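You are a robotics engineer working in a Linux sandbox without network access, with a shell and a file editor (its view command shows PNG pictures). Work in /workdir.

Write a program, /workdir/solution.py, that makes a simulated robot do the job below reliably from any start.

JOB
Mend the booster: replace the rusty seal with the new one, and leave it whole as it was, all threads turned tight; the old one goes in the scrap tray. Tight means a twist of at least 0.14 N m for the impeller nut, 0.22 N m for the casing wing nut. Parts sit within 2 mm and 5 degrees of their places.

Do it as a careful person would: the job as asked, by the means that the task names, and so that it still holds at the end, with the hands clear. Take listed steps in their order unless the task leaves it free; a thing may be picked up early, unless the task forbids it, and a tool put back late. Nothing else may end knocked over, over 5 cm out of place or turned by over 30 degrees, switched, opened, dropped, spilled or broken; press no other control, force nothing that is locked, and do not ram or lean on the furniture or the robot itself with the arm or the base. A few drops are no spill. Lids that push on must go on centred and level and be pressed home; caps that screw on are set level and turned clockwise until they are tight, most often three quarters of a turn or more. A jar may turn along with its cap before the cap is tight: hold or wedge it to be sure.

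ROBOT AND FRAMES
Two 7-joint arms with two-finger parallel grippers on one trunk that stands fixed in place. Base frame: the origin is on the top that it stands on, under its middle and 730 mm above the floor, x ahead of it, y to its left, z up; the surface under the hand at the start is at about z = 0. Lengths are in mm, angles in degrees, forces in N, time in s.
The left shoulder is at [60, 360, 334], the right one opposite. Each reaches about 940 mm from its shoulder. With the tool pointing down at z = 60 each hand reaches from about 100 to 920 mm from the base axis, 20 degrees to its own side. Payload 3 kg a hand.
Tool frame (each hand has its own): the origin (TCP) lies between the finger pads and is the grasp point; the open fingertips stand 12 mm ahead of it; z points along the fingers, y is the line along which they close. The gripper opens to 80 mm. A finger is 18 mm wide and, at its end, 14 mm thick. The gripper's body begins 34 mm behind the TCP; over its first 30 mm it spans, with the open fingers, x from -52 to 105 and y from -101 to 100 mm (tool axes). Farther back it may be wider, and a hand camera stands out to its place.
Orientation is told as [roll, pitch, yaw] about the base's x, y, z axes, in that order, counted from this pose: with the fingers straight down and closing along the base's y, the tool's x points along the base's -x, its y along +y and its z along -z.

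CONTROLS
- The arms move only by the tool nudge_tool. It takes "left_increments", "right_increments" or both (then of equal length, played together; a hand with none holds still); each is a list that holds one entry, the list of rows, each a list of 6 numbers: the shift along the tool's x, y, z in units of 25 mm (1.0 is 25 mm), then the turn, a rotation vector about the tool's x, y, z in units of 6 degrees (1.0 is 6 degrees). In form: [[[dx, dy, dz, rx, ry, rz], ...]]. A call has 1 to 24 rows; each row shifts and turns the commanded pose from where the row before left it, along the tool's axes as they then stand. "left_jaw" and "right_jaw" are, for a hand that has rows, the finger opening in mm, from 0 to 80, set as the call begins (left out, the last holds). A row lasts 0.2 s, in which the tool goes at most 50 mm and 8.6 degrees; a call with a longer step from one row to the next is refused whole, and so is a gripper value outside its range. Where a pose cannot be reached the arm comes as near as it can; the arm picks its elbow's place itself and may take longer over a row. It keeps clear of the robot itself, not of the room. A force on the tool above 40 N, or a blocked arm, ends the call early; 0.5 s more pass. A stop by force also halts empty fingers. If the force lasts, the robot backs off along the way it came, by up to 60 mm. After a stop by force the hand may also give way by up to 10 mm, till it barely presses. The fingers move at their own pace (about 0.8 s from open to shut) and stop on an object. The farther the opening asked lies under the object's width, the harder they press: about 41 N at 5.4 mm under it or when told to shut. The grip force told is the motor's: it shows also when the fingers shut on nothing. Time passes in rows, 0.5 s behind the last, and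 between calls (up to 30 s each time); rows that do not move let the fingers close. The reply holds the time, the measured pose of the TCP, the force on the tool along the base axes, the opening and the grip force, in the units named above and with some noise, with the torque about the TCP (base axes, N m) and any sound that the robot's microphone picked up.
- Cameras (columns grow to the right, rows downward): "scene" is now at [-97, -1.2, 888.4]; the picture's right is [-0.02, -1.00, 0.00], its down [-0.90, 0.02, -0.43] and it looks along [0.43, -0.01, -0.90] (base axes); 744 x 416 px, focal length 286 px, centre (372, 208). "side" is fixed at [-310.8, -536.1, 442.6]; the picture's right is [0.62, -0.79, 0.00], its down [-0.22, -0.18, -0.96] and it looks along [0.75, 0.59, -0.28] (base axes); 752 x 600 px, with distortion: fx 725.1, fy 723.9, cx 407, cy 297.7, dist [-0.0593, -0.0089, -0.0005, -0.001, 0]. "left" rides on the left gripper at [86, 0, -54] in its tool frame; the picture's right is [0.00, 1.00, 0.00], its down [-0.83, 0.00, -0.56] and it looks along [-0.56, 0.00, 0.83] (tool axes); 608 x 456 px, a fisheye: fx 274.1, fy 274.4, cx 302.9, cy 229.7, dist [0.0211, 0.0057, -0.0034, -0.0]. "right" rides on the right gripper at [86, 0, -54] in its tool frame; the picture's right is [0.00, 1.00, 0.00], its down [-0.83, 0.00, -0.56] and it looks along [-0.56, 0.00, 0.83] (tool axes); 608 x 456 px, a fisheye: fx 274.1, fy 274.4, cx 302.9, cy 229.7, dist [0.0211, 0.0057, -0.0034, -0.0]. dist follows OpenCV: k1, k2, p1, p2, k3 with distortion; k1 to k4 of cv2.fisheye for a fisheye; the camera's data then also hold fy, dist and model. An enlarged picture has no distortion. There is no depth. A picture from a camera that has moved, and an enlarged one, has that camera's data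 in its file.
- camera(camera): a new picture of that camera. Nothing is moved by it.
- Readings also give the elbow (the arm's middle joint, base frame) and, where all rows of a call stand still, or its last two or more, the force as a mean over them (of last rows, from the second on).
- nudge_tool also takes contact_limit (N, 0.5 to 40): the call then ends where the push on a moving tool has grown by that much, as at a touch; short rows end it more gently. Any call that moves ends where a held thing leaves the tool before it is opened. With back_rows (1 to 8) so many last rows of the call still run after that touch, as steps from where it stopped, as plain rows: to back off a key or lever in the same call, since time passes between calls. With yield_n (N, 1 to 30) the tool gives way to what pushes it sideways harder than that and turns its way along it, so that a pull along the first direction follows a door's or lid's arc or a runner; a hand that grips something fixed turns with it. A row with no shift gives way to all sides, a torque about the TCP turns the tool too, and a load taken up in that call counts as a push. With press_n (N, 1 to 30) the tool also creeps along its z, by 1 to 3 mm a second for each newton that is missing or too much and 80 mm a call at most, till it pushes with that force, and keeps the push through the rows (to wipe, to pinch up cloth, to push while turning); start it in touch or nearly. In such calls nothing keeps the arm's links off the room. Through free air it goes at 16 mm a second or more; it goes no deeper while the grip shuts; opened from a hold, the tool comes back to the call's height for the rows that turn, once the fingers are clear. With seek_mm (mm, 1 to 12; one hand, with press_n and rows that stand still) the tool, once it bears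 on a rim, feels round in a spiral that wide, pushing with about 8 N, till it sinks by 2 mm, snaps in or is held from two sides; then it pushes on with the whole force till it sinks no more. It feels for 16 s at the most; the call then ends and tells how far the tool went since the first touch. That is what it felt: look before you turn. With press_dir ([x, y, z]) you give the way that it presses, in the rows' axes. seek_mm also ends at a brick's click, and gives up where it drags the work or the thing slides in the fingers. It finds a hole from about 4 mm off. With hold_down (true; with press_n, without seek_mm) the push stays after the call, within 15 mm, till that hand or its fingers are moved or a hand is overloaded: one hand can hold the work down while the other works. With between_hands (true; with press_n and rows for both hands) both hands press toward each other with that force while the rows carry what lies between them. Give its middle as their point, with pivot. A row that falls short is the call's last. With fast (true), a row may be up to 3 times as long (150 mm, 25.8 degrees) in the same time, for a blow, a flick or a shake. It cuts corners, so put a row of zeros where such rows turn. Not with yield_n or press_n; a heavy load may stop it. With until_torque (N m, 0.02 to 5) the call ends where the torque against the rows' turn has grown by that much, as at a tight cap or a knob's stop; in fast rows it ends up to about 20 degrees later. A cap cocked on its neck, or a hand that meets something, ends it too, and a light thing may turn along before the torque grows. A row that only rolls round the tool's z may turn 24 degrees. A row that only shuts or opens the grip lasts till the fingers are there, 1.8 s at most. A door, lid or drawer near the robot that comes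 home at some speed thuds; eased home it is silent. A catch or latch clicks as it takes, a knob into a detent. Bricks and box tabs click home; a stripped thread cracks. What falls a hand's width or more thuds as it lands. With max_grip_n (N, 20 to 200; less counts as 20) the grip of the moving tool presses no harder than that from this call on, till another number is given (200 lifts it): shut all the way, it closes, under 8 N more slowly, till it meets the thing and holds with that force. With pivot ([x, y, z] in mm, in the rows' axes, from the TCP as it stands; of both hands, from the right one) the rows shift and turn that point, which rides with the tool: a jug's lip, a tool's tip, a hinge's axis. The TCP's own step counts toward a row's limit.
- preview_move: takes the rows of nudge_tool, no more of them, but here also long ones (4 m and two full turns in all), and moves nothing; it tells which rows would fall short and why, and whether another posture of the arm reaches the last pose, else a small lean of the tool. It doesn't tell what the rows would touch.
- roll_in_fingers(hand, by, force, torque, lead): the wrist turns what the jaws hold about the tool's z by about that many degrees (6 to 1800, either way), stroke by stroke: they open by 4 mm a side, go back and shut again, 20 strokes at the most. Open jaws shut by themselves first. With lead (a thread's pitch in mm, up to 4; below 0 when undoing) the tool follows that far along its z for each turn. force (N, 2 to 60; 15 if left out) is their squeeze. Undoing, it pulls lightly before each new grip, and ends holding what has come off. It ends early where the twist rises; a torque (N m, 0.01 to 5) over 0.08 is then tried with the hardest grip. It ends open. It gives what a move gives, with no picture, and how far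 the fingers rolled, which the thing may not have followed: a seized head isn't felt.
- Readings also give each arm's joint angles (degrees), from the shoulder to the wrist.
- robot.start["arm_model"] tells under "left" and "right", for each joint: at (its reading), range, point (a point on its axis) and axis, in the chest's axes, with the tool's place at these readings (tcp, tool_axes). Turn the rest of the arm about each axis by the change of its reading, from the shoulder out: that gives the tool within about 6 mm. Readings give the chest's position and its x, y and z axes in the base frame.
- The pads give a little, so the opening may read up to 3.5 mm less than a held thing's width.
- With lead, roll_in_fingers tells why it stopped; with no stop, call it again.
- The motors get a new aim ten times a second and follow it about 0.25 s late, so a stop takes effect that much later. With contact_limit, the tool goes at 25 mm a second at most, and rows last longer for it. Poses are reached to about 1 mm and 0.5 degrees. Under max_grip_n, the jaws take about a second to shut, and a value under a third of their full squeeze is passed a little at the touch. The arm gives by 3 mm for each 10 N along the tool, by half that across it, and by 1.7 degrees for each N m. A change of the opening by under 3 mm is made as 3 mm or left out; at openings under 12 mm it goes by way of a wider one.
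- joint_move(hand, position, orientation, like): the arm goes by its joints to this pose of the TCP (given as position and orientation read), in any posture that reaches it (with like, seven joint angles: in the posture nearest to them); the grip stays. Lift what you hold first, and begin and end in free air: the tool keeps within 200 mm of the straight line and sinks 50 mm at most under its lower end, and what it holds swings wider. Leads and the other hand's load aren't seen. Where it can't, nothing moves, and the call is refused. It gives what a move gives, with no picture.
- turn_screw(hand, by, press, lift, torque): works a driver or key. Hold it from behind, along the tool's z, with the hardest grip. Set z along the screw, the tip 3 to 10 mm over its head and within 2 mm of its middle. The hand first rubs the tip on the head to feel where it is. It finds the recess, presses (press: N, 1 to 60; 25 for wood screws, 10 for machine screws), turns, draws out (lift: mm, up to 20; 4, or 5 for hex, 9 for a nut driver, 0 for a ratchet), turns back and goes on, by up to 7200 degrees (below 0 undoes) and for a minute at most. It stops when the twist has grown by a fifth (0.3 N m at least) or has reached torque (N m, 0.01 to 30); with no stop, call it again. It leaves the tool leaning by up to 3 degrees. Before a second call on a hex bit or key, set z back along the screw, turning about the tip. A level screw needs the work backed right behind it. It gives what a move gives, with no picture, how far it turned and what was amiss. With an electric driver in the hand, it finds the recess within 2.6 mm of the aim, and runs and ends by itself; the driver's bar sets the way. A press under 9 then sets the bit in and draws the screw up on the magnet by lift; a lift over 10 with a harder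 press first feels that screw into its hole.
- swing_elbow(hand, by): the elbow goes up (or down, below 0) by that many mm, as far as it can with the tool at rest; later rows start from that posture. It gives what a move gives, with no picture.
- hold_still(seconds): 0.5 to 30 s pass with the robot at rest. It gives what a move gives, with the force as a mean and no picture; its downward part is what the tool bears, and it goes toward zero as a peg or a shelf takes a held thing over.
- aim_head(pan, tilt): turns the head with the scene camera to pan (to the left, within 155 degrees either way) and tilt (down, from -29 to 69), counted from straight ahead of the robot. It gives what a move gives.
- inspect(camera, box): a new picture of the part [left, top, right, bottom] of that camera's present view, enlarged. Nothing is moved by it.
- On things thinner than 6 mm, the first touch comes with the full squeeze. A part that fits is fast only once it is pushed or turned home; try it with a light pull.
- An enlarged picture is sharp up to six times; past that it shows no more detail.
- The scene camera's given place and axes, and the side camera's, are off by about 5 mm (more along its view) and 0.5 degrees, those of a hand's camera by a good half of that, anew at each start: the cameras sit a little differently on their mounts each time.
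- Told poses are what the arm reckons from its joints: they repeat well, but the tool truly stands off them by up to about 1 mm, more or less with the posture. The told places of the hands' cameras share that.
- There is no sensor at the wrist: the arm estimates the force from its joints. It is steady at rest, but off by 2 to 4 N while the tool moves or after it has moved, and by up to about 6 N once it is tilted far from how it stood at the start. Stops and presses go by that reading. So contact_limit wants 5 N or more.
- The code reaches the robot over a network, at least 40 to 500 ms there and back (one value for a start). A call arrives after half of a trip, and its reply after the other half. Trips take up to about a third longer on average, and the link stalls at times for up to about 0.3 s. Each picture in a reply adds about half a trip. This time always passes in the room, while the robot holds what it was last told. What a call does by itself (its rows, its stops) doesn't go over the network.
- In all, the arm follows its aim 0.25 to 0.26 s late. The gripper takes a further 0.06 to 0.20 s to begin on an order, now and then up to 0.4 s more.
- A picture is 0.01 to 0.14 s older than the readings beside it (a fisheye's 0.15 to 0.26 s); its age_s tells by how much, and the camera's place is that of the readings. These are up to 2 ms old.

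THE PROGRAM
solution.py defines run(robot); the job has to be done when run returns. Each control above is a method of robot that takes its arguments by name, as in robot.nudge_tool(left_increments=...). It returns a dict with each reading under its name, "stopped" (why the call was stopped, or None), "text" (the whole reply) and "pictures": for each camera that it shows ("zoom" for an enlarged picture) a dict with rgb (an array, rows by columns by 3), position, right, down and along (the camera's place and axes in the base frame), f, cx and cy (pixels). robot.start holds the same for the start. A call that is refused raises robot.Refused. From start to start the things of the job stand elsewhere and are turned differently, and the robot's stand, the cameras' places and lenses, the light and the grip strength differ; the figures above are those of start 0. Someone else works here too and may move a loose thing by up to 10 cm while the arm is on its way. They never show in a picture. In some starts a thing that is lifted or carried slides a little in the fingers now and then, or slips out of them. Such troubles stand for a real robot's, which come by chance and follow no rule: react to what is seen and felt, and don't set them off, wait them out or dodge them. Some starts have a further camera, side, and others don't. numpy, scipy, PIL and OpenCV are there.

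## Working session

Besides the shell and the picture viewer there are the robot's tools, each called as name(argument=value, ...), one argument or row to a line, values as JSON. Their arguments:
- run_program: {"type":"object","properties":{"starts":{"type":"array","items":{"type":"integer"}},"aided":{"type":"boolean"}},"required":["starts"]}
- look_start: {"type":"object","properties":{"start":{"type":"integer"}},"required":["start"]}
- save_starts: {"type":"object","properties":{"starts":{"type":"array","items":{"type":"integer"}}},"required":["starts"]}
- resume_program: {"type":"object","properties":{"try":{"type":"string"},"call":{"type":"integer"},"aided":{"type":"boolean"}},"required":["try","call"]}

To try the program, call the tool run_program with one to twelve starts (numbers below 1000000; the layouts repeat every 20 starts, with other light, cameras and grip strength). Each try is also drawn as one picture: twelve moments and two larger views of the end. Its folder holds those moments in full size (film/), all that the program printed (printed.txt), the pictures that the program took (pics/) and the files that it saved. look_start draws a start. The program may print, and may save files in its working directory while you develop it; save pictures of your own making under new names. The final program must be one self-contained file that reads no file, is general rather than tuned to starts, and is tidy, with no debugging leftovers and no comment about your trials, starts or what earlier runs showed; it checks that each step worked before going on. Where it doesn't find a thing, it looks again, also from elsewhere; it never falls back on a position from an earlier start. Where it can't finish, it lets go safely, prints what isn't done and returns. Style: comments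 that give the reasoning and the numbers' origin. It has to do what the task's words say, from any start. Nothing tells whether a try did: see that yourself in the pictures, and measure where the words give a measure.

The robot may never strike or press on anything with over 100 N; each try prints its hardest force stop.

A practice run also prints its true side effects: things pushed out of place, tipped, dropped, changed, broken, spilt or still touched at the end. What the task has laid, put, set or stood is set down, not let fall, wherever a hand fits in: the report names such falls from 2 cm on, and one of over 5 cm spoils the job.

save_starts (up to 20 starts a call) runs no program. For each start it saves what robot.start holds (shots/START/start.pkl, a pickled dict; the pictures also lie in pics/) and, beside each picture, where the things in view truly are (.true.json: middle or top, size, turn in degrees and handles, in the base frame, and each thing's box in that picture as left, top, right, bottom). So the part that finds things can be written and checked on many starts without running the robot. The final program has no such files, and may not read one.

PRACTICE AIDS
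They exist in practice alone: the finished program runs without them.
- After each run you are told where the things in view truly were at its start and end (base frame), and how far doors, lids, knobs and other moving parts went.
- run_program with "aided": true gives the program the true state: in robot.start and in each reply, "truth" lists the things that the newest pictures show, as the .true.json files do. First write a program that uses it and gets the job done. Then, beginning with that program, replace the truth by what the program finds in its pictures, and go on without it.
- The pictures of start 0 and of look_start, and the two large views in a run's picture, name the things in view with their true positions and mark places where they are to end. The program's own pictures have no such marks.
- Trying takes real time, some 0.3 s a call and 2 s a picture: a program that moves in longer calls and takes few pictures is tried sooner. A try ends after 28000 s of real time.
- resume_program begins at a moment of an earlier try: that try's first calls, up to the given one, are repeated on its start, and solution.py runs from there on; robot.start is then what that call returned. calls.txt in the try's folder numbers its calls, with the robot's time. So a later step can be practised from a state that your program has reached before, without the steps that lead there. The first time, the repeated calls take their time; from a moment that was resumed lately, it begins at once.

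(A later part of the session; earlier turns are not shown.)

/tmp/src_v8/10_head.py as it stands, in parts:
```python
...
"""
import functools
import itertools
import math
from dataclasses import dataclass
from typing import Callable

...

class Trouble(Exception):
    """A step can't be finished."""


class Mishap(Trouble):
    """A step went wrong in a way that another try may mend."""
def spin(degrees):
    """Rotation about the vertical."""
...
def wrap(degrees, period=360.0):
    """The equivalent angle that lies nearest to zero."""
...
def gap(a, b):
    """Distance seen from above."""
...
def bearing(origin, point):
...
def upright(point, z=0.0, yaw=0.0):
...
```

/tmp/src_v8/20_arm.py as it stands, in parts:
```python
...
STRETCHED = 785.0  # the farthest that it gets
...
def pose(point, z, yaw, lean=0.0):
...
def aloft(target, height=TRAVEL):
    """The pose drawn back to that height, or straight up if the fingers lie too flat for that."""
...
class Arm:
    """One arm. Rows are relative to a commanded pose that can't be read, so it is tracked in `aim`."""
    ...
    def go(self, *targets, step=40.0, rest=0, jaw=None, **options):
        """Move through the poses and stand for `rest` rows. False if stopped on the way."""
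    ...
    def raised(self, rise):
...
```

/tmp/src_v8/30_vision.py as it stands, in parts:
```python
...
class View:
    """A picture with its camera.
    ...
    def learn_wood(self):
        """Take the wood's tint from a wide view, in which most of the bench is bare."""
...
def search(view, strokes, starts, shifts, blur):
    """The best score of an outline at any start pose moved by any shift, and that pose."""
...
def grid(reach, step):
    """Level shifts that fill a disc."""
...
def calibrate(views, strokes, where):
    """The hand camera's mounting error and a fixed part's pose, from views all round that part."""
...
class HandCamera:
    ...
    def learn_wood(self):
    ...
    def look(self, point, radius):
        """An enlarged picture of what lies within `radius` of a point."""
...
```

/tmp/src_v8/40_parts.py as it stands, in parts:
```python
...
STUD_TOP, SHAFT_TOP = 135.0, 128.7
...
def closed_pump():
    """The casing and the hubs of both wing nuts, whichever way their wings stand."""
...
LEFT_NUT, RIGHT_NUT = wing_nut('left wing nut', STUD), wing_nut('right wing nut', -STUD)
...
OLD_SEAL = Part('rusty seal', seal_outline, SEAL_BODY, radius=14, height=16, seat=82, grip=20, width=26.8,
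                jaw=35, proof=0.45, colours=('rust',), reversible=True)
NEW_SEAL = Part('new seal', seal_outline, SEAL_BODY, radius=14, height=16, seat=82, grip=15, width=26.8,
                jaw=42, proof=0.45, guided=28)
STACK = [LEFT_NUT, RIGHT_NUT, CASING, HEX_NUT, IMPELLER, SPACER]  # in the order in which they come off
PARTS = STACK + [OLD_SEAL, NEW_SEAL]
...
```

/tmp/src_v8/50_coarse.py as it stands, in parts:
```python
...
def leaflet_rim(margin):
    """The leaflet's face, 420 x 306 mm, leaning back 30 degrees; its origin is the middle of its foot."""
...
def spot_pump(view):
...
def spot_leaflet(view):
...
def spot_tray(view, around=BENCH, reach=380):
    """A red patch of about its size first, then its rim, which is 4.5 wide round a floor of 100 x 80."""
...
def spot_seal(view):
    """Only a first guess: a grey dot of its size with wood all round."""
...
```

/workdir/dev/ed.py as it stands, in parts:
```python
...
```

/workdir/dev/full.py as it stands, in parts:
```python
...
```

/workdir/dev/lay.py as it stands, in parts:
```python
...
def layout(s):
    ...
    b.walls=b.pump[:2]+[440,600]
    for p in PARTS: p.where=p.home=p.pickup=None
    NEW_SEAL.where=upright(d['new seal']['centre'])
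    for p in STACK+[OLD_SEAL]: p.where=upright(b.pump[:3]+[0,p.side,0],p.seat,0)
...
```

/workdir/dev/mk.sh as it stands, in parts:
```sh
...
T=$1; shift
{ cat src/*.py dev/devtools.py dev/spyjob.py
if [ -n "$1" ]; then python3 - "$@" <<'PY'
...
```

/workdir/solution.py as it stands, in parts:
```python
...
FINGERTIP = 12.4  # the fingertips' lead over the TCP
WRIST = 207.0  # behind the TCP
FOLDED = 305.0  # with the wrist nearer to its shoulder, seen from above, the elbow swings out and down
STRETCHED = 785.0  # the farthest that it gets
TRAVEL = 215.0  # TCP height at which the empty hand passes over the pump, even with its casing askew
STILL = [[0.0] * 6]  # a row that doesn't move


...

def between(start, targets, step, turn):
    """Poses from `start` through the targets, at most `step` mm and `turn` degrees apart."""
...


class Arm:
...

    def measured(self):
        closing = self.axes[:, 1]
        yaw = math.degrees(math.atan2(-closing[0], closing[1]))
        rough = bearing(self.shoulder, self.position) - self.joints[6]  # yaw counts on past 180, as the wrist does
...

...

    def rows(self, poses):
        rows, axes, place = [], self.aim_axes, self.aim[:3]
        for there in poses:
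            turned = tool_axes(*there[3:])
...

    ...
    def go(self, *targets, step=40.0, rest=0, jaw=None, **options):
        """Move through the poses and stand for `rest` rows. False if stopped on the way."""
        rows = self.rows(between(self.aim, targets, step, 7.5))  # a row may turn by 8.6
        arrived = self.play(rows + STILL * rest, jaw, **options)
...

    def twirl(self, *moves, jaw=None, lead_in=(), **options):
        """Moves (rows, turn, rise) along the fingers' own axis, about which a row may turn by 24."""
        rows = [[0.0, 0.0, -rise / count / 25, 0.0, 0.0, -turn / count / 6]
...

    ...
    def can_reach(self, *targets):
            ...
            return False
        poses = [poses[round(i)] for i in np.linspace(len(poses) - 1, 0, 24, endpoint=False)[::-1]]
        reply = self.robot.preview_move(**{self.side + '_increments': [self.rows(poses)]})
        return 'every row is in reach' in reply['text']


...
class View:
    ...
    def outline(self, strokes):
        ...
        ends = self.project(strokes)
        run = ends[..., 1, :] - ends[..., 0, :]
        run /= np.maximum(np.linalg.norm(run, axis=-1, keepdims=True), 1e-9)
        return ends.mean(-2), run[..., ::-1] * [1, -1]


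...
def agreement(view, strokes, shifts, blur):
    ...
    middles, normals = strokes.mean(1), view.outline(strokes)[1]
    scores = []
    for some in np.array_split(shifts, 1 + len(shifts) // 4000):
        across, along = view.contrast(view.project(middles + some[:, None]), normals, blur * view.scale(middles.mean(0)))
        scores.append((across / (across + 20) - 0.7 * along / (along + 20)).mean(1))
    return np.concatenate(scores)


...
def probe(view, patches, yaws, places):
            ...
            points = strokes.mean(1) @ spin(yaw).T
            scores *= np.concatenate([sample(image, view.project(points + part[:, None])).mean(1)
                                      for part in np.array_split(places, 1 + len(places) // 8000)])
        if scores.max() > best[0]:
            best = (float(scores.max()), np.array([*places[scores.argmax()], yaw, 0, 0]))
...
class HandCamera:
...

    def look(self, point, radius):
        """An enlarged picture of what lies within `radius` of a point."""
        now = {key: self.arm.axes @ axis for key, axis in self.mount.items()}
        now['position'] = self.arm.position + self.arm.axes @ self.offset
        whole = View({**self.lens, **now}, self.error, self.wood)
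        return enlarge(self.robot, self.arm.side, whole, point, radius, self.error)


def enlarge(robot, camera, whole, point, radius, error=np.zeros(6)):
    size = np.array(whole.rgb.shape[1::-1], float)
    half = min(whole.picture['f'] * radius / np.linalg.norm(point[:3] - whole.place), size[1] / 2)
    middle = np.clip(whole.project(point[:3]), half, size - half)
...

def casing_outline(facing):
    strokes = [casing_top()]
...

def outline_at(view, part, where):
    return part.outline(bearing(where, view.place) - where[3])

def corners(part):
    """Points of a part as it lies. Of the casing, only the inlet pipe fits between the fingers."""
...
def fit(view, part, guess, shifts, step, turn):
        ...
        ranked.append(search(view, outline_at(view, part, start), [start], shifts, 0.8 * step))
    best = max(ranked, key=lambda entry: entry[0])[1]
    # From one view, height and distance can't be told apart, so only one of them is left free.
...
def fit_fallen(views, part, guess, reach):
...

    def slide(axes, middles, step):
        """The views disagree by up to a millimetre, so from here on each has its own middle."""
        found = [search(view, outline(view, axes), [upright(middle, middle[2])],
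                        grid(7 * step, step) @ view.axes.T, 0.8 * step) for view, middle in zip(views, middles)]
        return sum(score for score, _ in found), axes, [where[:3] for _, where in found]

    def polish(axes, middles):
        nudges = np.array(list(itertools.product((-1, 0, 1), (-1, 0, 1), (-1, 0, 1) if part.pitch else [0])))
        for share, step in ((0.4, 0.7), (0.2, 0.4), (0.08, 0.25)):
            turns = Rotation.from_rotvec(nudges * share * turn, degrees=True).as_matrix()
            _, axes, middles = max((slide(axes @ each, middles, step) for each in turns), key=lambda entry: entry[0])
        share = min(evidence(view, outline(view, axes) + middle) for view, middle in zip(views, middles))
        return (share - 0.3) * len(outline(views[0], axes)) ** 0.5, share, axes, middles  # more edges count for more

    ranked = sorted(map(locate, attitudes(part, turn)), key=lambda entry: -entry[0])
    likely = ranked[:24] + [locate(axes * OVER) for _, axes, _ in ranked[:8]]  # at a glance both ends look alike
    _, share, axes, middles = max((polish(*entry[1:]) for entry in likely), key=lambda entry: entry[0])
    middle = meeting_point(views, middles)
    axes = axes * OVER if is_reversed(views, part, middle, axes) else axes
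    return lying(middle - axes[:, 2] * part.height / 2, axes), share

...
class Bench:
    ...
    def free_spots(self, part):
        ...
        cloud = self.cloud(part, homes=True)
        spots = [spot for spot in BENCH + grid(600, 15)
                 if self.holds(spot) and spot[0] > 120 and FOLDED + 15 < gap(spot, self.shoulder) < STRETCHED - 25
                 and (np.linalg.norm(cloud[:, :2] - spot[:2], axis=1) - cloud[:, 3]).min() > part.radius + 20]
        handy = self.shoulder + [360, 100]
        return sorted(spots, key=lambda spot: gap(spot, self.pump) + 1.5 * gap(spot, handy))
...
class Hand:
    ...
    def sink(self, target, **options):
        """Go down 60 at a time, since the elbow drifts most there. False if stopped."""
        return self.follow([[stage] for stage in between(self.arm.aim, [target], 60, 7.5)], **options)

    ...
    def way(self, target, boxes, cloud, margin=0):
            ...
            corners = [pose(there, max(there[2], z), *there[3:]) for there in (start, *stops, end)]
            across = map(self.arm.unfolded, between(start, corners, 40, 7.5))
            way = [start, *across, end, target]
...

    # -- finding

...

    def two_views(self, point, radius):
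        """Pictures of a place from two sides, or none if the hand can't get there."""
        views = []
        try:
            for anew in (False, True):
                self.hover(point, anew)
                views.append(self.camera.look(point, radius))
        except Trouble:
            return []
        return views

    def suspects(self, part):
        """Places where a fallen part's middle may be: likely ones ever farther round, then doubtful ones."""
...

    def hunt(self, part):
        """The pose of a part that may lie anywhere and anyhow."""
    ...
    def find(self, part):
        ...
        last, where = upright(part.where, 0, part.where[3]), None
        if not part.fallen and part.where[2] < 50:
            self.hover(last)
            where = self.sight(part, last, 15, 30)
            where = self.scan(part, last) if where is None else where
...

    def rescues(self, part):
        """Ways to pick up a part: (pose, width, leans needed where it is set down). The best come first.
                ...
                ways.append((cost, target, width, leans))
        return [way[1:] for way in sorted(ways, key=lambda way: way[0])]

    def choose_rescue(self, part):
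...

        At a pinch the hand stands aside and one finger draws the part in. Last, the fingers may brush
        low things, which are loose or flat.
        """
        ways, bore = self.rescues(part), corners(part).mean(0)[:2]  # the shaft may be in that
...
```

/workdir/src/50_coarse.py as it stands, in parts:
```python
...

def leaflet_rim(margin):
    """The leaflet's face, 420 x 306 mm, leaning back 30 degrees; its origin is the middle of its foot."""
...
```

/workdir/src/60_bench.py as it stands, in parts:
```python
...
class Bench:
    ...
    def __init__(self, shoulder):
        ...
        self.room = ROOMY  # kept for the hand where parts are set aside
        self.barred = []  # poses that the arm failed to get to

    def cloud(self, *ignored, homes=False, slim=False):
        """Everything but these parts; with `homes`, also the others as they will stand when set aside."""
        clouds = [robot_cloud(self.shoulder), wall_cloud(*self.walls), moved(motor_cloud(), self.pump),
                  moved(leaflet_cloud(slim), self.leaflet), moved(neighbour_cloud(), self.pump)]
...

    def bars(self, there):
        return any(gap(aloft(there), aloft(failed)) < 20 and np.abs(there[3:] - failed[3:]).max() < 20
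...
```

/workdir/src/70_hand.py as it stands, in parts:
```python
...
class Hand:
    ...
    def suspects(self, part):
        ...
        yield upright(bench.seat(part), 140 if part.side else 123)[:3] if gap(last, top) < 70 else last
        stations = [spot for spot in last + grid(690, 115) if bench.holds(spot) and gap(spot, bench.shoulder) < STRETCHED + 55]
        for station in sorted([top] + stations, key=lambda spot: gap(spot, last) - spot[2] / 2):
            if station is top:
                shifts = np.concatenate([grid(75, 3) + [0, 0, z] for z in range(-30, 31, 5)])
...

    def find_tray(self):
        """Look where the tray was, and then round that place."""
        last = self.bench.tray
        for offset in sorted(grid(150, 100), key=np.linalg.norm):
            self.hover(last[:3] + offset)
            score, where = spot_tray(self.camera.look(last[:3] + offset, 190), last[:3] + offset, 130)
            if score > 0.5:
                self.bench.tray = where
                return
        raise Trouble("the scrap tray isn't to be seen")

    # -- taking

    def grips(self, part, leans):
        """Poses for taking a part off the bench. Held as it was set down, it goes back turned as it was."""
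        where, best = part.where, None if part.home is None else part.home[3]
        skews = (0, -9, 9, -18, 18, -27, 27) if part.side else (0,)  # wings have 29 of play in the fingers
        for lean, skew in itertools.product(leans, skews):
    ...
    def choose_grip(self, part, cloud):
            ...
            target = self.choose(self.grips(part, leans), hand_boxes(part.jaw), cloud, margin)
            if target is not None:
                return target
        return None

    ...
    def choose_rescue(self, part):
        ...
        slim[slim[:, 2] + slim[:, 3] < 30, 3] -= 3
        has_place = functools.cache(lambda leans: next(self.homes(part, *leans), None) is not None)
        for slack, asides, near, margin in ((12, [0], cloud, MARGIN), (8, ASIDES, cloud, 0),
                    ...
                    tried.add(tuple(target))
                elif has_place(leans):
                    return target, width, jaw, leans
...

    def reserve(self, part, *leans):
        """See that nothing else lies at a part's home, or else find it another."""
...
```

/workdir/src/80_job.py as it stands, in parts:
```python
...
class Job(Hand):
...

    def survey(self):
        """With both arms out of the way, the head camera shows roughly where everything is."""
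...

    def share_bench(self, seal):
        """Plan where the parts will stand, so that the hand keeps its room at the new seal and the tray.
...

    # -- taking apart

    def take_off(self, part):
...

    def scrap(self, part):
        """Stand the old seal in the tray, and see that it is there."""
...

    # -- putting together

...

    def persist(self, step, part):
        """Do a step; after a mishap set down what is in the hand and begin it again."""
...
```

```bash
cd /workdir && cat > /tmp/sc.py <<'E'
import sys; sys.path.insert(0,'/workdir/dev')
from lay import *
for r in sorted(glob.glob('runs/045_*')+glob.glob('runs/050_*')+glob.glob('runs/04[02]_*')):
    fs=[f for f in sorted(glob.glob(r+'/pics/*scene.png')) if '000_' not in f]
    if not fs: continue
    s=int(r.split('start')[1]); b=layout(s%20); seal=NEW_SEAL.where
    v=View(loadpic(fs[0])); v.learn_wood()
    res=[spot_pump(v),spot_leaflet(v),spot_tray(v),spot_seal(v)]
    off=b.pump[:2]-res[0][1][:2]
    print(s,' '.join('%.2f'%x[0] for x in res),'| off %.0f'%np.hypot(*off),' '.join('%.0f'%gap(x[1][:2]+off,t) for x,t in zip(res[1:],(b.leaflet,b.tray,seal))),'yaw %.0f'%(res[1][1][3]-b.leaflet[3]),'walls',(spot_walls(v)-b.pump[:2]).round())
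E
python3 /tmp/sc.py
```

```text
360 0.69 0.96 0.84 1.00 | off 16 6 7 5 yaw 0 walls [450. 620.]
361 0.67 0.99 0.85 0.99 | off 7 4 6 7 yaw 1 walls [445. 595.]
362 0.70 0.96 0.83 1.00 | off 11 13 10 6 yaw 0 walls [450. 605.]
363 0.69 0.86 0.87 1.00 | off 11 4 5 7 yaw 1 walls [455. 615.]
365 0.74 0.81 0.86 1.00 | off 7 1 5 2 yaw -1 walls [436. 605.]
366 0.75 0.83 0.78 1.00 | off 10 6 9 8 yaw 0 walls [440. 595.]
368 0.70 0.96 0.81 1.00 | off 11 5 4 4 yaw 0 walls [435. 605.]
369 0.71 0.88 0.84 1.00 | off 11 3 4 6 yaw 0 walls [435. 610.]
371 0.70 0.94 0.82 1.00 | off 7 5 6 4 yaw 0 walls [436. 600.]
373 0.68 0.98 0.78 1.00 | off 11 3 5 1 yaw 0 walls [460. 610.]
376 0.79 0.94 0.78 0.99 | off 10 9 6 9 yaw 0 walls [445. 605.]
379 0.69 0.92 0.77 1.00 | off 6 3 5 2 yaw 0 walls [440. 600.]
381 0.69 0.95 0.86 1.00 | off 5 3 5 2 yaw 0 walls [450. 605.]
383 0.70 0.86 0.88 1.00 | off 10 7 5 6 yaw 1 walls [445. 620.]
386 0.71 0.97 0.78 1.00 | off 11 9 7 7 yaw 1 walls [450. 600.]
388 0.71 0.92 0.81 1.00 | off 11 9 8 9 yaw 0 walls [430. 600.]
389 0.72 0.99 0.82 1.00 | off 7 5 1 1 yaw 1 walls [455. 610.]
397 0.68 0.96 0.84 1.00 | off 5 4 6 4 yaw 0 walls [445. 600.]
398 0.72 0.73 0.87 1.00 | off 11 2 7 4 yaw 1 walls [430. 580.]
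399 0.70 0.87 0.74 0.99 | off 11 9 8 5 yaw 0 walls [464. 615.]
400 0.72 0.88 0.86 0.99 | off 12 4 4 4 yaw 0 walls [430. 590.]
401 0.69 0.82 0.88 0.99 | off 11 2 4 4 yaw 1 walls [430. 590.]
402 0.69 0.98 0.76 1.00 | off 10 8 5 6 yaw 0 walls [445. 610.]
403 0.71 0.86 0.83 1.00 | off 5 3 6 5 yaw 0 walls [445. 610.]
404 0.71 0.93 0.84 1.00 | off 5 4 6 6 yaw 1 walls [440. 605.]
405 0.74 0.96 0.82 1.00 | off 10 8 8 9 yaw 0 walls [450. 600.]
406 0.70 0.97 0.77 1.00 | off 11 5 6 6 yaw 1 walls [455. 595.]
407 0.74 0.97 0.91 1.00 | off 7 4 4 5 yaw 1 walls [435. 605.]
408 0.67 0.78 0.77 1.00 | off 21 9 7 7 yaw 0 walls [475. 610.]
409 0.71 0.75 0.82 1.00 | off 0 8 6 8 yaw 1 walls [440. 590.]
410 0.69 0.98 0.83 1.00 | off 5 4 3 1 yaw 0 walls [440. 605.]
411 0.71 0.85 0.84 1.00 | off 18 4 6 8 yaw 1 walls [456. 610.]
412 0.73 0.76 0.86 1.00 | off 6 5 4 6 yaw 0 walls [430. 590.]
413 0.71 0.91 0.83 1.00 | off 7 5 9 4 yaw -1 walls [450. 595.]
414 0.74 0.91 0.82 0.99 | off 5 8 7 6 yaw 0 walls [445. 600.]
415 0.70 0.91 0.88 1.00 | off 11 5 6 7 yaw 0 walls [450. 610.]
416 0.77 0.99 0.81 1.00 | off 10 4 8 6 yaw 0 walls [440. 590.]
417 0.69 0.95 0.85 1.00 | off 11 3 3 1 yaw -1 walls [450. 590.]
418 0.68 0.98 0.85 1.00 | off 7 8 3 3 yaw 0 walls [456. 605.]
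419 0.67 0.98 0.77 0.99 | off 6 7 4 5 yaw 0 walls [444. 600.]
421 0.68 0.82 0.89 1.00 | off 0 5 9 4 yaw 1 walls [435. 600.]
423 0.70 0.84 0.87 1.00 | off 7 3 6 5 yaw 1 walls [450. 600.]
424 0.67 0.88 0.83 1.00 | off 14 10 7 4 yaw 1 walls [460. 615.]
427 0.76 0.74 0.83 1.00 | off 7 4 4 6 yaw 0 walls [445. 585.]
```

```bash
cd /workdir && python3 - <<'E'
import sys; sys.path.insert(0,'dev')
from ed import *
cut(J,"    def survey(self):","    def share_bench",'''    def survey(self, pan):
        """The head camera shows roughly where everything is. False if the pump or the leaflet is in doubt."""
        bench = self.bench
        self.robot.aim_head(pan=pan, tilt=64)  # then the whole bench is in view
        head = View(self.robot.camera(camera='scene')['pictures']['scene'])
        head.learn_wood()
        scores, places = zip(spot_pump(head), spot_leaflet(head), spot_tray(head), spot_seal(head))
        bench.pump, bench.leaflet, bench.tray, NEW_SEAL.where = places
        bench.walls = spot_walls(head)
        return min(scores[:2]) > SPOTTED

    def measure_pump(self):
        """Views all round the pump give its place and the hand camera's mounting error together."""
        bench, views = self.bench, []
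        self.arm.go(pose(bench.pump, 400, 45), pose(bench.pump, 260, 90), rest=1)  # in over the leaflet
        self.camera.learn_wood()
        view = self.camera.look(bench.pump[:3] + [0, 0, STUD_TOP], 100)
        starts = [upright(bench.pump, 0, yaw) for yaw in range(-12, 13, 3)]
        rough = search(view, closed_pump(), starts, grid(35, 1), 1.0)[1]
        # Turning the hand shows the camera's error across its view, shifting it the error along it.
        for shift, z, yaw in (((0, 0), 178, 90), ((0, 0), 178, 0), ((0, 0), 178, 180),
                              ((0, 55), 190, 90), ((-45, -15), 215, 90), ((45, -15), 215, 90)):
            if not self.arm.go(pose(rough[:2] + shift, z, yaw), rest=1):
                raise Trouble(f'the arm was stopped over the pump ({self.arm.stop})')
            views.append(self.camera.look(rough[:3] + [0, 0, STUD_TOP], 85))
        error, pump, shares = calibrate(views, closed_pump(), rough)
        if np.median(shares) < SEEN:
            return False
        for where in (bench.leaflet, bench.tray, NEW_SEAL.where):  # the head camera's error shifts all alike
            where[:2] += pump[:2] - bench.pump[:2]
        self.camera.error, bench.pump = error, pump
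        for part in STACK + [OLD_SEAL]:
            part.where = bench.seat(part)
        return True

    def find_pump(self):
        """Both arms get out of the head camera's view; the left one stays there."""
        left = Arm(self.robot, 'left')
        left.go(pose(left.aim, max(left.aim[2], 400), 0), pose((430, 380), 650, 0))
        for pan in (0, 20, -20):
            self.arm.go(pose(self.arm.aim, max(self.arm.aim[2], 400), 0), pose((470, -400), 480, 0), jaw=80)
            if self.survey(pan) and self.measure_pump():
                return
        raise Trouble("the pump isn't to be seen")

''')
cut(J,"    def scrap(self, part):","    # -- putting together",'''    def is_in_tray(self, part):
        self.find_tray()
        where = self.sight(part, upright(self.bench.tray, TRAY_FLOOR), 42, 0)
        part.fallen = where is None
        part.where = part.where if part.fallen else where
        return not part.fallen

    def put_in_tray(self, part):
        self.find_tray()
        self.set_down(self.choose_tray_pose(part, self.bench.cloud()))
        if not self.is_in_tray(part):
            raise Mishap(f"the {part.name} isn't to be seen in the tray")

    def scrap(self, part):
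        """Get a part off the pump and standing in the tray."""
        if self.on_pump(part):
            self.take_off(part)
        else:
            self.take(part)
        self.put_in_tray(part)

    def check_scrap(self, part):
        """Someone may have moved the part since."""
        if not self.is_in_tray(part):
            self.take(part)
            self.put_in_tray(part)

''')
cut(J,"    def persist(self, step, part):",None,'''    def persist(self, step, *parts):
        """Do a step; after a mishap set down what is in the hand and begin it again."""
        for _ in range(5):
            try:
                self.empty_hand()
                step(*parts)
                return
            except Mishap as mishap:
                print(f'Trying again: {mishap}.')
        raise Trouble('the same step went wrong five times')

    def plan(self):
        """The steps, as (words, method, its part if it has one)."""
        return [('find the pump', self.find_pump), ('find the scrap tray', self.find_tray),
                ('find the new seal', self.share_bench, NEW_SEAL),
                *((f'take off the {part.name}', self.remove, part) for part in STACK),
                ('scrap the rusty seal', self.scrap, OLD_SEAL),
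                *((f'put on the {part.name}', self.install, part) for part in [NEW_SEAL] + STACK[::-1]),
                *((f'tighten the {nut.name}', self.tighten, nut) for nut in (RIGHT_NUT, LEFT_NUT)),
                ('check the scrap tray', self.check_scrap, OLD_SEAL)]

    def withdraw(self):
        """Set down whatever is still held, and lift the hand clear."""
        arm = self.arm
        try:
            self.empty_hand()
        except (Trouble, self.robot.Refused) as trouble:
            print(f'Not set aside: {trouble}.')
        if self.held:  # then on whatever lies under it
            arm.go(arm.raised(-self.carried()[2] - 3), step=3, contact_limit=8)
            self.release(self.carried())
        arm.go(aloft(arm.aim), pose(aloft(arm.aim), max(arm.aim[2], 330), arm.aim[3]))

    def mend(self):
        steps = self.plan()
        try:
            while steps:
                self.persist(*steps[0][1:])
                steps.pop(0)
        except (Trouble, self.robot.Refused) as trouble:
            print(f'Stopped: {trouble}.')
        finally:
            self.withdraw()
            undone = ', '.join(step[0] for step in steps)
            print(f'Not done: {undone}.' if steps else 'The booster is mended.')


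def run(robot):
    Job(robot).mend()
''')
cut(H,"    def find_tray(self):","    # -- taking\n",'''    def find_tray(self):
        """Look where the tray was, and then ever farther round that place."""
        last = self.bench.tray[:3]
        for station in [last] + sorted(self.bench.stations(last, 150), key=lambda spot: gap(spot, last)):
            try:
                self.hover(station, anew=station is not last)
            except Mishap:
                raise
            except Trouble:
                continue
            score, where = spot_tray(self.camera.look(station, 190), station, 130)
            if score > SPOTTED:
                self.bench.tray = where
                return
        raise Trouble("the scrap tray isn't to be seen")

''')
sub(H,"""        stations = [spot for spot in last + grid(690, 115) if bench.holds(spot) and gap(spot, bench.shoulder) < STRETCHED + 55]
        for station in sorted([top] + stations, key=lambda spot: gap(spot, last) - spot[2] / 2):
""","""        for station in sorted([top] + bench.stations(last, 115), key=lambda spot: gap(spot, last) - spot[2] / 2):
""")
sub(B,"""    def bars(self, there):""",'''    def stations(self, start, step):
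        """Points, `step` apart, that cover the bench as far as the hand's camera gets."""
        return [spot for spot in start + grid(690, step)
                if self.holds(spot) and gap(spot, self.shoulder) < STRETCHED + 55]

    def bars(self, there):''')
sub(B,"""        self.barred = []  # poses that the arm failed to get to
""","""        self.barred = []  # poses that the arm failed to get to
        for part in PARTS:
            part.where = part.home = part.pickup = None
            part.fallen = False
""")
sub(C,"def leaflet_rim(margin):","SPOTTED = 0.5  # a thing in plain view scores 0.7 or more\n\n\ndef leaflet_rim(margin):")
sub(H,"""            if target is not None:
                return target
            self.salvage(part)""","""            if target is not None and (not target[4] or self.has_home(part, target[4])):
                return target
            self.salvage(part)""")
sub(H,"has_place = functools.cache(lambda leans: next(self.homes(part, *leans), None) is not None)","has_home = functools.cache(self.has_home)")
sub(H,"elif has_place(leans):","elif has_home(part, *leans):")
sub(H,"    def reserve(self, part, *leans):",'''    def has_home(self, part, *leans):
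        return next(self.homes(part, *leans), None) is not None

    def reserve(self, part, *leans):''')
E
grep -n "hover(" src/*.py
```

```text
src/70_hand.py:113:    def hover(self, point, anew=False):
src/70_hand.py:161:                self.hover(point, anew)
src/70_hand.py:203:            self.hover(last)
src/70_hand.py:218:                self.hover(station, anew=station is not last)
src/70_hand.py:429:        self.hover(spot)
```

```bash
cd /workdir && python3 - <<'E'
import sys; sys.path.insert(0,'dev')
from ed import *
cut(H,"    def hover(self, point, anew=False):","    # -- finding",'''    def hover(self, point, anew=False):
        """Go where the camera sees a point, as nearly over it as can be. False if there is no such place.

        With `anew` the camera moves by 110 or more, which is base enough to tell depth.
        """
        def lens(there):
            return there[:3] + tool_axes(*there[3:]) @ self.camera.offset

        def sees(there):  # over 45 degrees off the lens's axis, enlarged pictures are smeared
            ray = (point[:3] - lens(there)) @ tool_axes(*there[3:])
            return (ray @ self.camera.mount['along'] > 0.7 * np.linalg.norm(ray)
                    and not (anew and gap(lens(there), lens(self.arm.aim)) < 110))

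        # The camera looks back under the hand, so it should be on the side away from the pump.
        outward = bearing(point, self.bench.pump)
        targets = (pose(place, self.height(), yaw) for place in np.linspace(point[:2], self.bench.pump[:2], 5)
                   for yaw in sorted(self.yaws(place, period=30), key=lambda yaw: abs(wrap(yaw - outward))))
        boxes = hand_boxes(self.arm.opening, self.held)
        target = self.choose(filter(sees, targets), boxes, self.bench.cloud(), MARGIN)
        if target is not None:
            self.travel(target)
        return target is not None

''')
cut(H,"    def two_views(self","    def suspects",'''    def two_views(self, point, radius):
        """Pictures of a place from two sides, or none if the hand can't get there."""
        views = []
        with contextlib.suppress(Mishap):
            while len(views) < 2 and self.hover(point, anew=bool(views)):
                views.append(self.camera.look(point, radius))
        return views if len(views) == 2 else []

''')
sub(H,"""        if not part.fallen and part.where[2] < 50:
            self.hover(last)
""","""        if not part.fallen and part.where[2] < 50 and self.hover(last):
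""")
sub(H,"""            try:
                self.hover(station, anew=station is not last)
            except Mishap:
                raise
            except Trouble:
                continue
            score, where = spot_tray(self.camera.look(station, 190), station, 130)
            if score > SPOTTED:
                self.bench.tray = where
                return
""","""            if self.hover(station, anew=station is not last):
                score, where = spot_tray(self.camera.look(station, 190), station, 130)
                if score > SPOTTED:
                    self.bench.tray = where
                    return
""")
sub(H,"""        self.hover(spot)
""","""        if not self.hover(spot):
            return False
""")
sub('/workdir/src/10_head.py',"import functools","import contextlib\nimport functools")
sub('dev/spyjob.py','''def persist(self, step, part):
    log('STEP', step.__name__, part.name, SPY.n); save_state(self, 'state_%s_%s.pkl' % (step.__name__, part.name.replace(' ', '_')))
    self.step_n = SPY.n
    return _persist(self, step, part)''','''def persist(self, step, *parts):
    for part in parts: log('STEP', step.__name__, part.name, SPY.n); save_state(self, 'state_%s_%s.pkl' % (step.__name__, part.name.replace(' ', '_')))
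    self.step_n = SPY.n
    return _persist(self, step, *parts)''')
open('dev/full.py','w').write("def run(robot):\n    dev_job(robot).mend()\n")
sub('dev/lay.py',"    for p in PARTS: p.where=p.home=p.pickup=None\n","")
E
cat > dev/final.sh <<'E'
cd /workdir; python3 - <<'PY'
import glob
open('solution.py','w').write('\n\n\n'.join(open(f).read().strip('\n') for f in sorted(glob.glob('src/*.py')))+'\n')
PY
python3 -m py_compile solution.py; wc -l solution.py
E
grep -n "< 50\|> 50" src/*.py | cut -c1-150; awk 'length>110 {print FILENAME":"FNR": "$0}' src/*.py
```

```text
src/60_bench.py:112:        if where[2] < 50:
src/70_hand.py:202:        if not part.fallen and part.where[2] < 50 and self.hover(last):
src/70_hand.py:369:        if last[2] > 50 and not self.move(arm.raised(STUD_TOP + 10 - last[2]), step=4):  # it may be on the shaft
src/80_job.py:330:        if (part.fallen or part.where[2] > 50) and self.on_pump(part):  # left there by the last try
src/20_arm.py:68:         rough = bearing(self.shoulder, self.position) - self.joints[6]  # yaw counts on past 180, as the wrist does
src/20_arm.py:69:         return np.array([*self.position, rough + wrap(yaw - rough), -math.degrees(math.asin(self.axes[2, 0]))])
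src/30_vision.py:193:     return min(np.average(weights > 0, weights=(normals @ spin(angle)[:2, 0]) ** 2) for angle in range(0, 180, 15))
src/30_vision.py:201:         across, along = view.contrast(view.project(middles + some[:, None]), normals, blur * view.scale(middles.mean(0)))
src/40_parts.py:109: SEAL_BODY = [drum(13.9, 0.2, 15.8), ring(14, 3.5, 0), ring(14, 12.7, 0), ring(6.4, 15.7, 1), ring(6.4, 0.3, -1)]
src/40_parts.py:264:                         grid(7 * step, step) @ view.axes.T, 0.8 * step) for view, middle in zip(views, middles)]
src/40_parts.py:271:             _, axes, middles = max((slide(axes @ each, middles, step) for each in turns), key=lambda entry: entry[0])
src/40_parts.py:273:         return (share - 0.3) * len(outline(views[0], axes)) ** 0.5, share, axes, middles  # more edges count for more
src/40_parts.py:276:     likely = ranked[:24] + [locate(axes * OVER) for _, axes, _ in ranked[:8]]  # at a glance both ends look alike
src/60_bench.py:119:         return point[0] > 40 and (point[:2] < self.walls).all() and abs(point[1] - self.pump[1]) < WORKPLACE - 90
src/60_bench.py:137:             distances = (np.linalg.norm(np.maximum(outside, 0), axis=2) + np.minimum(outside.max(2), 0)).min(1)
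src/60_bench.py:149:                  if self.holds(spot) and spot[0] > 120 and FOLDED + 15 < gap(spot, self.shoulder) < STRETCHED - 25
src/70_hand.py:93:             if self.bench.clearance(between(start, way, 20, 12), boxes, cloud) > least and self.arm.can_reach(*way):
src/70_hand.py:145:         """The same within 110, as far as someone may move it. That picture is coarse, so likenesses are checked."""
src/70_hand.py:173:         for station in sorted([top] + bench.stations(last, 115), key=lambda spot: gap(spot, last) - spot[2] / 2):
src/70_hand.py:178:             places, views = bench.vacant(station + shifts, part), self.two_views(station, 100 if station is top else 130)
src/70_hand.py:179:             for rank, (score, place) in enumerate(blobs(views, part, places) if views and len(places) else []):
src/70_hand.py:304:         bite = min(np.minimum(FINGERTIP - z, 9 - np.abs(x)).max() for x, _, z in ((flank - tcp).T for flank in flanks))
src/70_hand.py:305:         return np.array([*axes @ tcp, yaw, lean]), np.ptp(points[:, 1]), 2 * skew + np.interp(bite, (1, 3, 5), (99, 10, 0))
src/70_hand.py:320:                 awkward = 0.2 * (abs(lean) + abs(final)) + stilt(final) / 2  # from a stilt it drops and bounces
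src/70_hand.py:340:                 target, jaw = centred + [*aside * spin(centred[3])[:, 1], 0, 0], width + slack + 2 * abs(aside)
src/70_hand.py:369:         if last[2] > 50 and not self.move(arm.raised(STUD_TOP + 10 - last[2]), step=4):  # it may be on the shaft
src/70_hand.py:461:             if (part.where is not None and gap(part.where, home) < 2 * part.radius) or self.is_bare(home, part.radius + 15):
src/80_job.py:69:         seal.pickup, OLD_SEAL.home = self.choose_grip(seal, stripped), self.choose_tray_pose(OLD_SEAL, stripped)
src/80_job.py:244:                 yield from (backed(pose(spot, spot[2], yaw, lean), part.grip) for yaw in self.yaws(spot, tray[3]))
```

```bash
cd /workdir && python3 - <<'E'
import sys; sys.path.insert(0,'dev')
from ed import *
HD='/workdir/src/10_head.py'
# ---- arm
sub(A,"""        rough = bearing(self.shoulder, self.position) - self.joints[6]  # yaw counts on past 180, as the wrist does
        return np.array([*self.position, rough + wrap(yaw - rough), -math.degrees(math.asin(self.axes[2, 0]))])
""","""        lean = -math.degrees(math.asin(self.axes[2, 0]))
        rough = bearing(self.shoulder, self.position) - self.joints[6]
        return np.array([*self.position, rough + wrap(yaw - rough), lean])
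""")
sub(A,"""    def measured(self):
""",'''    def measured(self):
        """The hand's pose. Its yaw counts on past 180, as the last joint does."""
''')
sub(A,"WRIST = 207.0  # behind the TCP","WRIST = 207.0  # from the TCP back to the wrist's bend, by the arm's model")
sub(A,"STRETCHED = 785.0  # the farthest that it gets","STRETCHED = 785.0  # the farthest that the wrist gets with the hand pointing down")
sub(A,"STILL = [[0.0] * 6]  # a row that doesn't move","STILL = [[0.0] * 6]  # a row that doesn't move\nSWING, ROLL = 7.5, 23.0  # a row may turn by 8.6, or by 24 if only about the fingers' own axis")
sub(A,"between(self.aim, targets, step, 7.5))  # a row may turn by 8.6","between(self.aim, targets, step))")
sub(A,"def between(start, targets, step, turn):","def between(start, targets, step, turn=SWING):")
sub(A,'"""Moves (rows, turn, rise) along the fingers\' own axis, about which a row may turn by 24."""','"""Make moves (rows, turn, rise) about and along the fingers\' own axis. False if stopped."""')
sub(A,"""    def rows(self, poses):
""",'''    def rows(self, poses):
        """The steps to these poses, in the robot's units of 25 mm and 6 degrees."""
''')
sub(A,"""        poses = [poses[round(i)] for i in np.linspace(len(poses) - 1, 0, 24, endpoint=False)[::-1]]
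        reply = self.robot.preview_move(**{self.side + '_increments': [self.rows(poses)]})
""","""        picks = np.linspace(len(poses) - 1, 0, 24, endpoint=False)[::-1]  # one call's worth
        rows = self.rows(poses[round(i)] for i in picks)
        reply = self.robot.preview_move(**{self.side + '_increments': [rows]})
""")
for f in (H,):
    s=open(f).read().replace(", 60, 7.5)",", 60)").replace(", 40, 7.5)",", 40)"); open(f,'w').write(s)
s=open(J).read().replace("/ 23)","/ ROLL)"); open(J,'w').write(s)
# ---- vision
sub(V,"""    return min(np.average(weights > 0, weights=(normals @ spin(angle)[:2, 0]) ** 2) for angle in range(0, 180, 15))
""","""    directions = [spin(angle)[:2, 0] for angle in range(0, 180, 15)]
    return min(np.average(weights > 0, weights=(normals @ direction) ** 2) for direction in directions)
""")
sub(V,"""    scores = []
    for some in np.array_split(shifts, 1 + len(shifts) // 4000):
        across, along = view.contrast(view.project(middles + some[:, None]), normals, blur * view.scale(middles.mean(0)))
""","""    scale, scores = view.scale(middles.mean(0)), []
    for some in np.array_split(shifts, 1 + len(shifts) // 4000):  # cv2.remap takes only so many
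        across, along = view.contrast(view.project(middles + some[:, None]), normals, blur * scale)
        # Past 20 grey levels an edge counts little more, so that glints don't outvote the outline.
""")
sub(V,"""            scores *= np.concatenate([sample(image, view.project(points + part[:, None])).mean(1)
                                      for part in np.array_split(places, 1 + len(places) // 8000)])
""","""            scores *= np.concatenate([sample(image, view.project(points + some[:, None])).mean(1)
                                      for some in np.array_split(places, 1 + len(places) // 4000)])
""")
cut(V,"    def look(self, point, radius):",None,'''    def look(self, point, radius):
        """An enlarged picture of what lies within `radius` of a point."""
        now = {key: self.arm.axes @ axis for key, axis in self.mount.items()}
        now['position'] = self.arm.position + self.arm.axes @ self.offset
        whole = View({**self.lens, **now}, self.error)
        size = np.array(whole.rgb.shape[1::-1], float)
        half = min(self.lens['f'] * radius / np.linalg.norm(point[:3] - whole.place), size[1] / 2)
        middle = np.clip(whole.project(point[:3]), half, size - half)
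        reply = self.robot.inspect(camera=self.arm.side, box=np.append(middle - half, middle + half).tolist())
        return View(reply['pictures']['zoom'], self.error, self.wood)
''')
# ---- parts
sub(P,"ring(14, 12.7, 0), ring(6.4, 15.7, 1), ring(6.4, 0.3, -1)]","ring(14, 12.7, 0), ring(6.4, 15.7, 1),\n             ring(6.4, 0.3, -1)]")
cut(P,"    def slide(axes, middles, step):","    middle = meeting_point(",'''    def slide(axes, middles, step):
        """The views disagree by up to a millimetre, so from here on each has its own middle."""
        near = grid(7 * step, step)
        found = [search(view, outline(view, axes), [upright(spot, spot[2])], near @ view.axes.T, 0.8 * step)
                 for view, spot in zip(views, middles)]
        return sum(score for score, _ in found), axes, [where[:3] for _, where in found]

    def polish(axes, middles):
        nudges = np.array(list(itertools.product((-1, 0, 1), (-1, 0, 1), (-1, 0, 1) if part.pitch else [0])))
        for fraction, step in ((0.4, 0.7), (0.2, 0.4), (0.08, 0.25)):
            turns = Rotation.from_rotvec(nudges * fraction * turn, degrees=True).as_matrix()
            _, axes, middles = max((slide(axes @ each, middles, step) for each in turns), key=FIRST)
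        share = min(evidence(view, outline(view, axes) + middle) for view, middle in zip(views, middles))
        # Any outline finds edges for some 0.3 of it by chance; a long one does better by chance less often.
        return (share - 0.3) * len(outline(views[0], axes)) ** 0.5, share, axes, middles

    ranked = sorted(map(locate, attitudes(part, turn)), key=FIRST, reverse=True)
    flipped = [locate(axes * OVER) for _, axes, _ in ranked[:8]]  # at a glance both ends look alike
    _, share, axes, middles = max((polish(*entry[1:]) for entry in ranked[:24] + flipped), key=FIRST)
''')
sub(P,"best = max(ranked, key=lambda entry: entry[0])[1]","best = max(ranked, key=FIRST)[1]")
sub(HD,"import math\n","import math\nimport operator\n")
sub(HD,"\n\nclass Trouble(Exception):","\nFIRST = operator.itemgetter(0)  # entries are ranked by the score that they begin with\n\n\nclass Trouble(Exception):")
sub(P,"def outline_at(view, part, where):",'''def on_bench(where):
    """As against on the pump, whose top is 82 up."""
    return where[2] < 50


def outline_at(view, part, where):''')
# ---- bench
sub(B,"if where[2] < 50:","if on_bench(where):")
sub(B,"""        return point[0] > 40 and (point[:2] < self.walls).all() and abs(point[1] - self.pump[1]) < WORKPLACE - 90
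""","""        return (point[0] > 40 and (point[:2] < self.walls).all()
                and abs(point[1] - self.pump[1]) < WORKPLACE - 90)
""")
sub(B,"""            distances = (np.linalg.norm(np.maximum(outside, 0), axis=2) + np.minimum(outside.max(2), 0)).min(1)
""","""            inside = np.minimum(outside.max(2), 0)
            distances = (np.linalg.norm(np.maximum(outside, 0), axis=2) + inside).min(1)
""")
sub(B,"""        spots = [spot for spot in BENCH + grid(600, 15)
                 if self.holds(spot) and spot[0] > 120 and FOLDED + 15 < gap(spot, self.shoulder) < STRETCHED - 25
""","""        spots = [spot for spot in BENCH + grid(600, 15) if self.holds(spot) and spot[0] > 120
                 and FOLDED + 15 < gap(spot, self.shoulder) < STRETCHED - 25
""")
sub(B,"handy = self.shoulder + [360, 100]","handy = self.shoulder + [360, 100]  # where the wrist is free to turn and lean")
# ---- hand
sub(H,"if not part.fallen and part.where[2] < 50 and","if not part.fallen and on_bench(part.where) and")
sub(H,"""        if last[2] > 50 and not self.move(arm.raised(STUD_TOP + 10 - last[2]), step=4):  # it may be on the shaft
""","""        if not on_bench(last) and not self.move(arm.raised(STUD_TOP + 10 - last[2]), step=4):  # off its shaft
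""")
sub(J,"if (part.fallen or part.where[2] > 50) and self.on_pump(part):  # left there by the last try","if (part.fallen or not on_bench(part.where)) and self.on_pump(part):  # left there by a mishap")
sub(H,"""            if self.bench.clearance(between(start, way, 20, 12), boxes, cloud) > least and self.arm.can_reach(*way):
""","""            room = self.bench.clearance(between(start, way, 20, 12), boxes, cloud)
            if room > least and self.arm.can_reach(*way):
""")
sub(H,'''"""The same within 110, as far as someone may move it. That picture is coarse, so likenesses are checked."""''','''"""The same as far as someone may move it. That picture is coarse, so likenesses get a second look."""''')
cut(H,"        for station in sorted([top] + bench.stations","    def hunt(self",'''        stations = [top] + bench.stations(last, 115)
        for station in sorted(stations, key=lambda spot: gap(spot, last) - spot[2] / 2):
            if station is top:
                radius, shifts = 100, np.concatenate([grid(75, 3) + [0, 0, z] for z in range(-30, 31, 5)])
            else:
                radius, shifts = 130, grid(110, 2.5)
            places, views = bench.vacant(station + shifts, part), self.two_views(station, radius)
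            if not views or not len(places):
                continue
            for rank, (score, place) in enumerate(blobs(views, part, places)):
                if score > 0.28 and rank < 4:
                    yield place
                else:
                    doubtful.append((score, place))
        for _, place in sorted(doubtful, key=FIRST, reverse=True)[:40]:
            yield place

''')
cut(H,"        bite = min(np.minimum(FINGERTIP","    def rescues(self",'''        reaches = [(flank - tcp).T for flank in flanks]
        bite = min(np.minimum(FINGERTIP - z, 9 - np.abs(x)).max() for x, _, z in reaches)
        flaw = 2 * skew + np.interp(bite, (1, 3, 5), (99, 10, 0))  # the last 3 of a fingertip are rounded
        return np.array([*axes @ tcp, yaw, lean]), np.ptp(points[:, 1]), flaw

''')
sub(H,"stilt(final) / 2  # from a stilt it drops and bounces","stilt(final) / 2  # let go high, it bounces")
sub(H,"sorted(ways, key=lambda way: way[0])","sorted(ways, key=FIRST)")
sub(H,"""                target, jaw = centred + [*aside * spin(centred[3])[:, 1], 0, 0], width + slack + 2 * abs(aside)
""","""                target = centred + [*aside * spin(centred[3])[:, 1], 0, 0]
                jaw = width + slack + 2 * abs(aside)
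""")
sub(H,"""        At a pinch the hand stands aside and one finger draws the part in. Last, the fingers may brush
        low things, which are loose or flat.
""","""        At a pinch the hand stands aside and one finger draws the part in. Last, it uses up what the
        boxes and balls are oversize by, most with low things: it goes down by feel, so a touch stops it.
""")
sub(H,"""            if (part.where is not None and gap(part.where, home) < 2 * part.radius) or self.is_bare(home, part.radius + 15):
""","""            lies_there = part.where is not None and gap(part.where, home) < 2 * part.radius
            if lies_there or self.is_bare(home, part.radius + 15):
""")
# ---- job
sub(J,"""        seal.pickup, OLD_SEAL.home = self.choose_grip(seal, stripped), self.choose_tray_pose(OLD_SEAL, stripped)
""","""        seal.pickup = self.choose_grip(seal, stripped)
        OLD_SEAL.home = self.choose_tray_pose(OLD_SEAL, stripped)
""")
sub(J,"""                yield from (backed(pose(spot, spot[2], yaw, lean), part.grip) for yaw in self.yaws(spot, tray[3]))
""","""                for yaw in self.yaws(spot, tray[3]):
                    yield backed(pose(spot, spot[2], yaw, lean), part.grip)
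""")
E
bash dev/final.sh; awk 'length>110 {print FILENAME":"FNR": "$0}' src/*.py; cat > dev/lint.py <<'E'
import ast,builtins,re,collections
s=open('/workdir/solution.py').read(); t=ast.parse(s)
names=collections.Counter(n.id for n in ast.walk(t) if isinstance(n,ast.Name) and isinstance(n.ctx,ast.Load))
attrs=collections.Counter(n.attr for n in ast.walk(t) if isinstance(n,ast.Attribute) and isinstance(n.ctx,ast.Load))
top=set(dir(builtins))
for n in t.body:
    new=[n.name] if isinstance(n,(ast.FunctionDef,ast.ClassDef)) else [(a.asname or a.name) for a in n.names] if isinstance(n,(ast.Import,ast.ImportFrom)) else [x.id for g in getattr(n,'targets',[]) for x in ast.walk(g) if isinstance(x,ast.Name)]
    for x in new:
        if x in top: print('redefined',x)
        top.add(x)
        if not names[x] and x!='run': print('unused',x)
    if isinstance(n,ast.ClassDef):
        for m in n.body:
            x=m.name if isinstance(m,ast.FunctionDef) else m.target.id if isinstance(m,ast.AnnAssign) else None
            if x and not attrs[x] and x!='__init__': print('unused',n.name,x)
for f in [m for n in t.body for m in ([n] if isinstance(n,ast.FunctionDef) else n.body if isinstance(n,ast.ClassDef) else []) if isinstance(m,ast.FunctionDef)]:
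    st={x.id for x in ast.walk(f) if isinstance(x,ast.Name) and isinstance(x.ctx,ast.Store)}|{x.arg for x in ast.walk(f) if isinstance(x,ast.arg)}|{x.name for x in ast.walk(f) if isinstance(x,(ast.FunctionDef,ast.ExceptHandler)) and x is not f}
    ld={x.id for x in ast.walk(f) if isinstance(x,ast.Name) and isinstance(x.ctx,ast.Load)}
    for x in ld-st-top: print('undefined',f.name,x)
    for x in st-ld-{'_','self',None}: print('unused local',f.name,x)
    for x in (st&top): print('shadows',f.name,x)
E
python3 dev/lint.py
```

```text
1927 solution.py
shadows outline run
shadows polygon corners
shadows hex_outline corners
unused local casing_outline facing
shadows prism corners
shadows stilt corners
shadows way corners
```

```bash
cd /workdir && sed -i 's/corners(part)/hull(part)/g' src/*.py dev/*.py && python3 - <<'E'
import sys; sys.path.insert(0,'dev')
from ed import *
sub(V,"""        run = ends[..., 1, :] - ends[..., 0, :]
        run /= np.maximum(np.linalg.norm(run, axis=-1, keepdims=True), 1e-9)
        return ends.mean(-2), run[..., ::-1] * [1, -1]""","""        course = ends[..., 1, :] - ends[..., 0, :]
        course /= np.maximum(np.linalg.norm(course, axis=-1, keepdims=True), 1e-9)
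        return ends.mean(-2), course[..., ::-1] * [1, -1]""")
sub(P,"def casing_outline(facing):","def casing_outline(_):")
E
bash dev/final.sh; python3 dev/lint.py; python3 dev/plansim.py 0 0 4 15; rm -rf dev/bak/src_v9; cp -r src dev/bak/src_v9; bash dev/mk.sh dev/full.py
```

```text
1927 solution.py
0 prev 81 top 290 4s 480,-405 390,-405 405,-255 510,-345 180,-45 420,-360 | new seal lean24 c7 | repark c19
4 prev 195 top 227 8s 465,-420 165,15 405,-300 390,-405 195,-60 375,-135 | new seal lean35 c7 | repark c13
15 prev 88 top 290 3s 435,-390 180,-60 420,-255 495,-345 540,-285 390,-360
```

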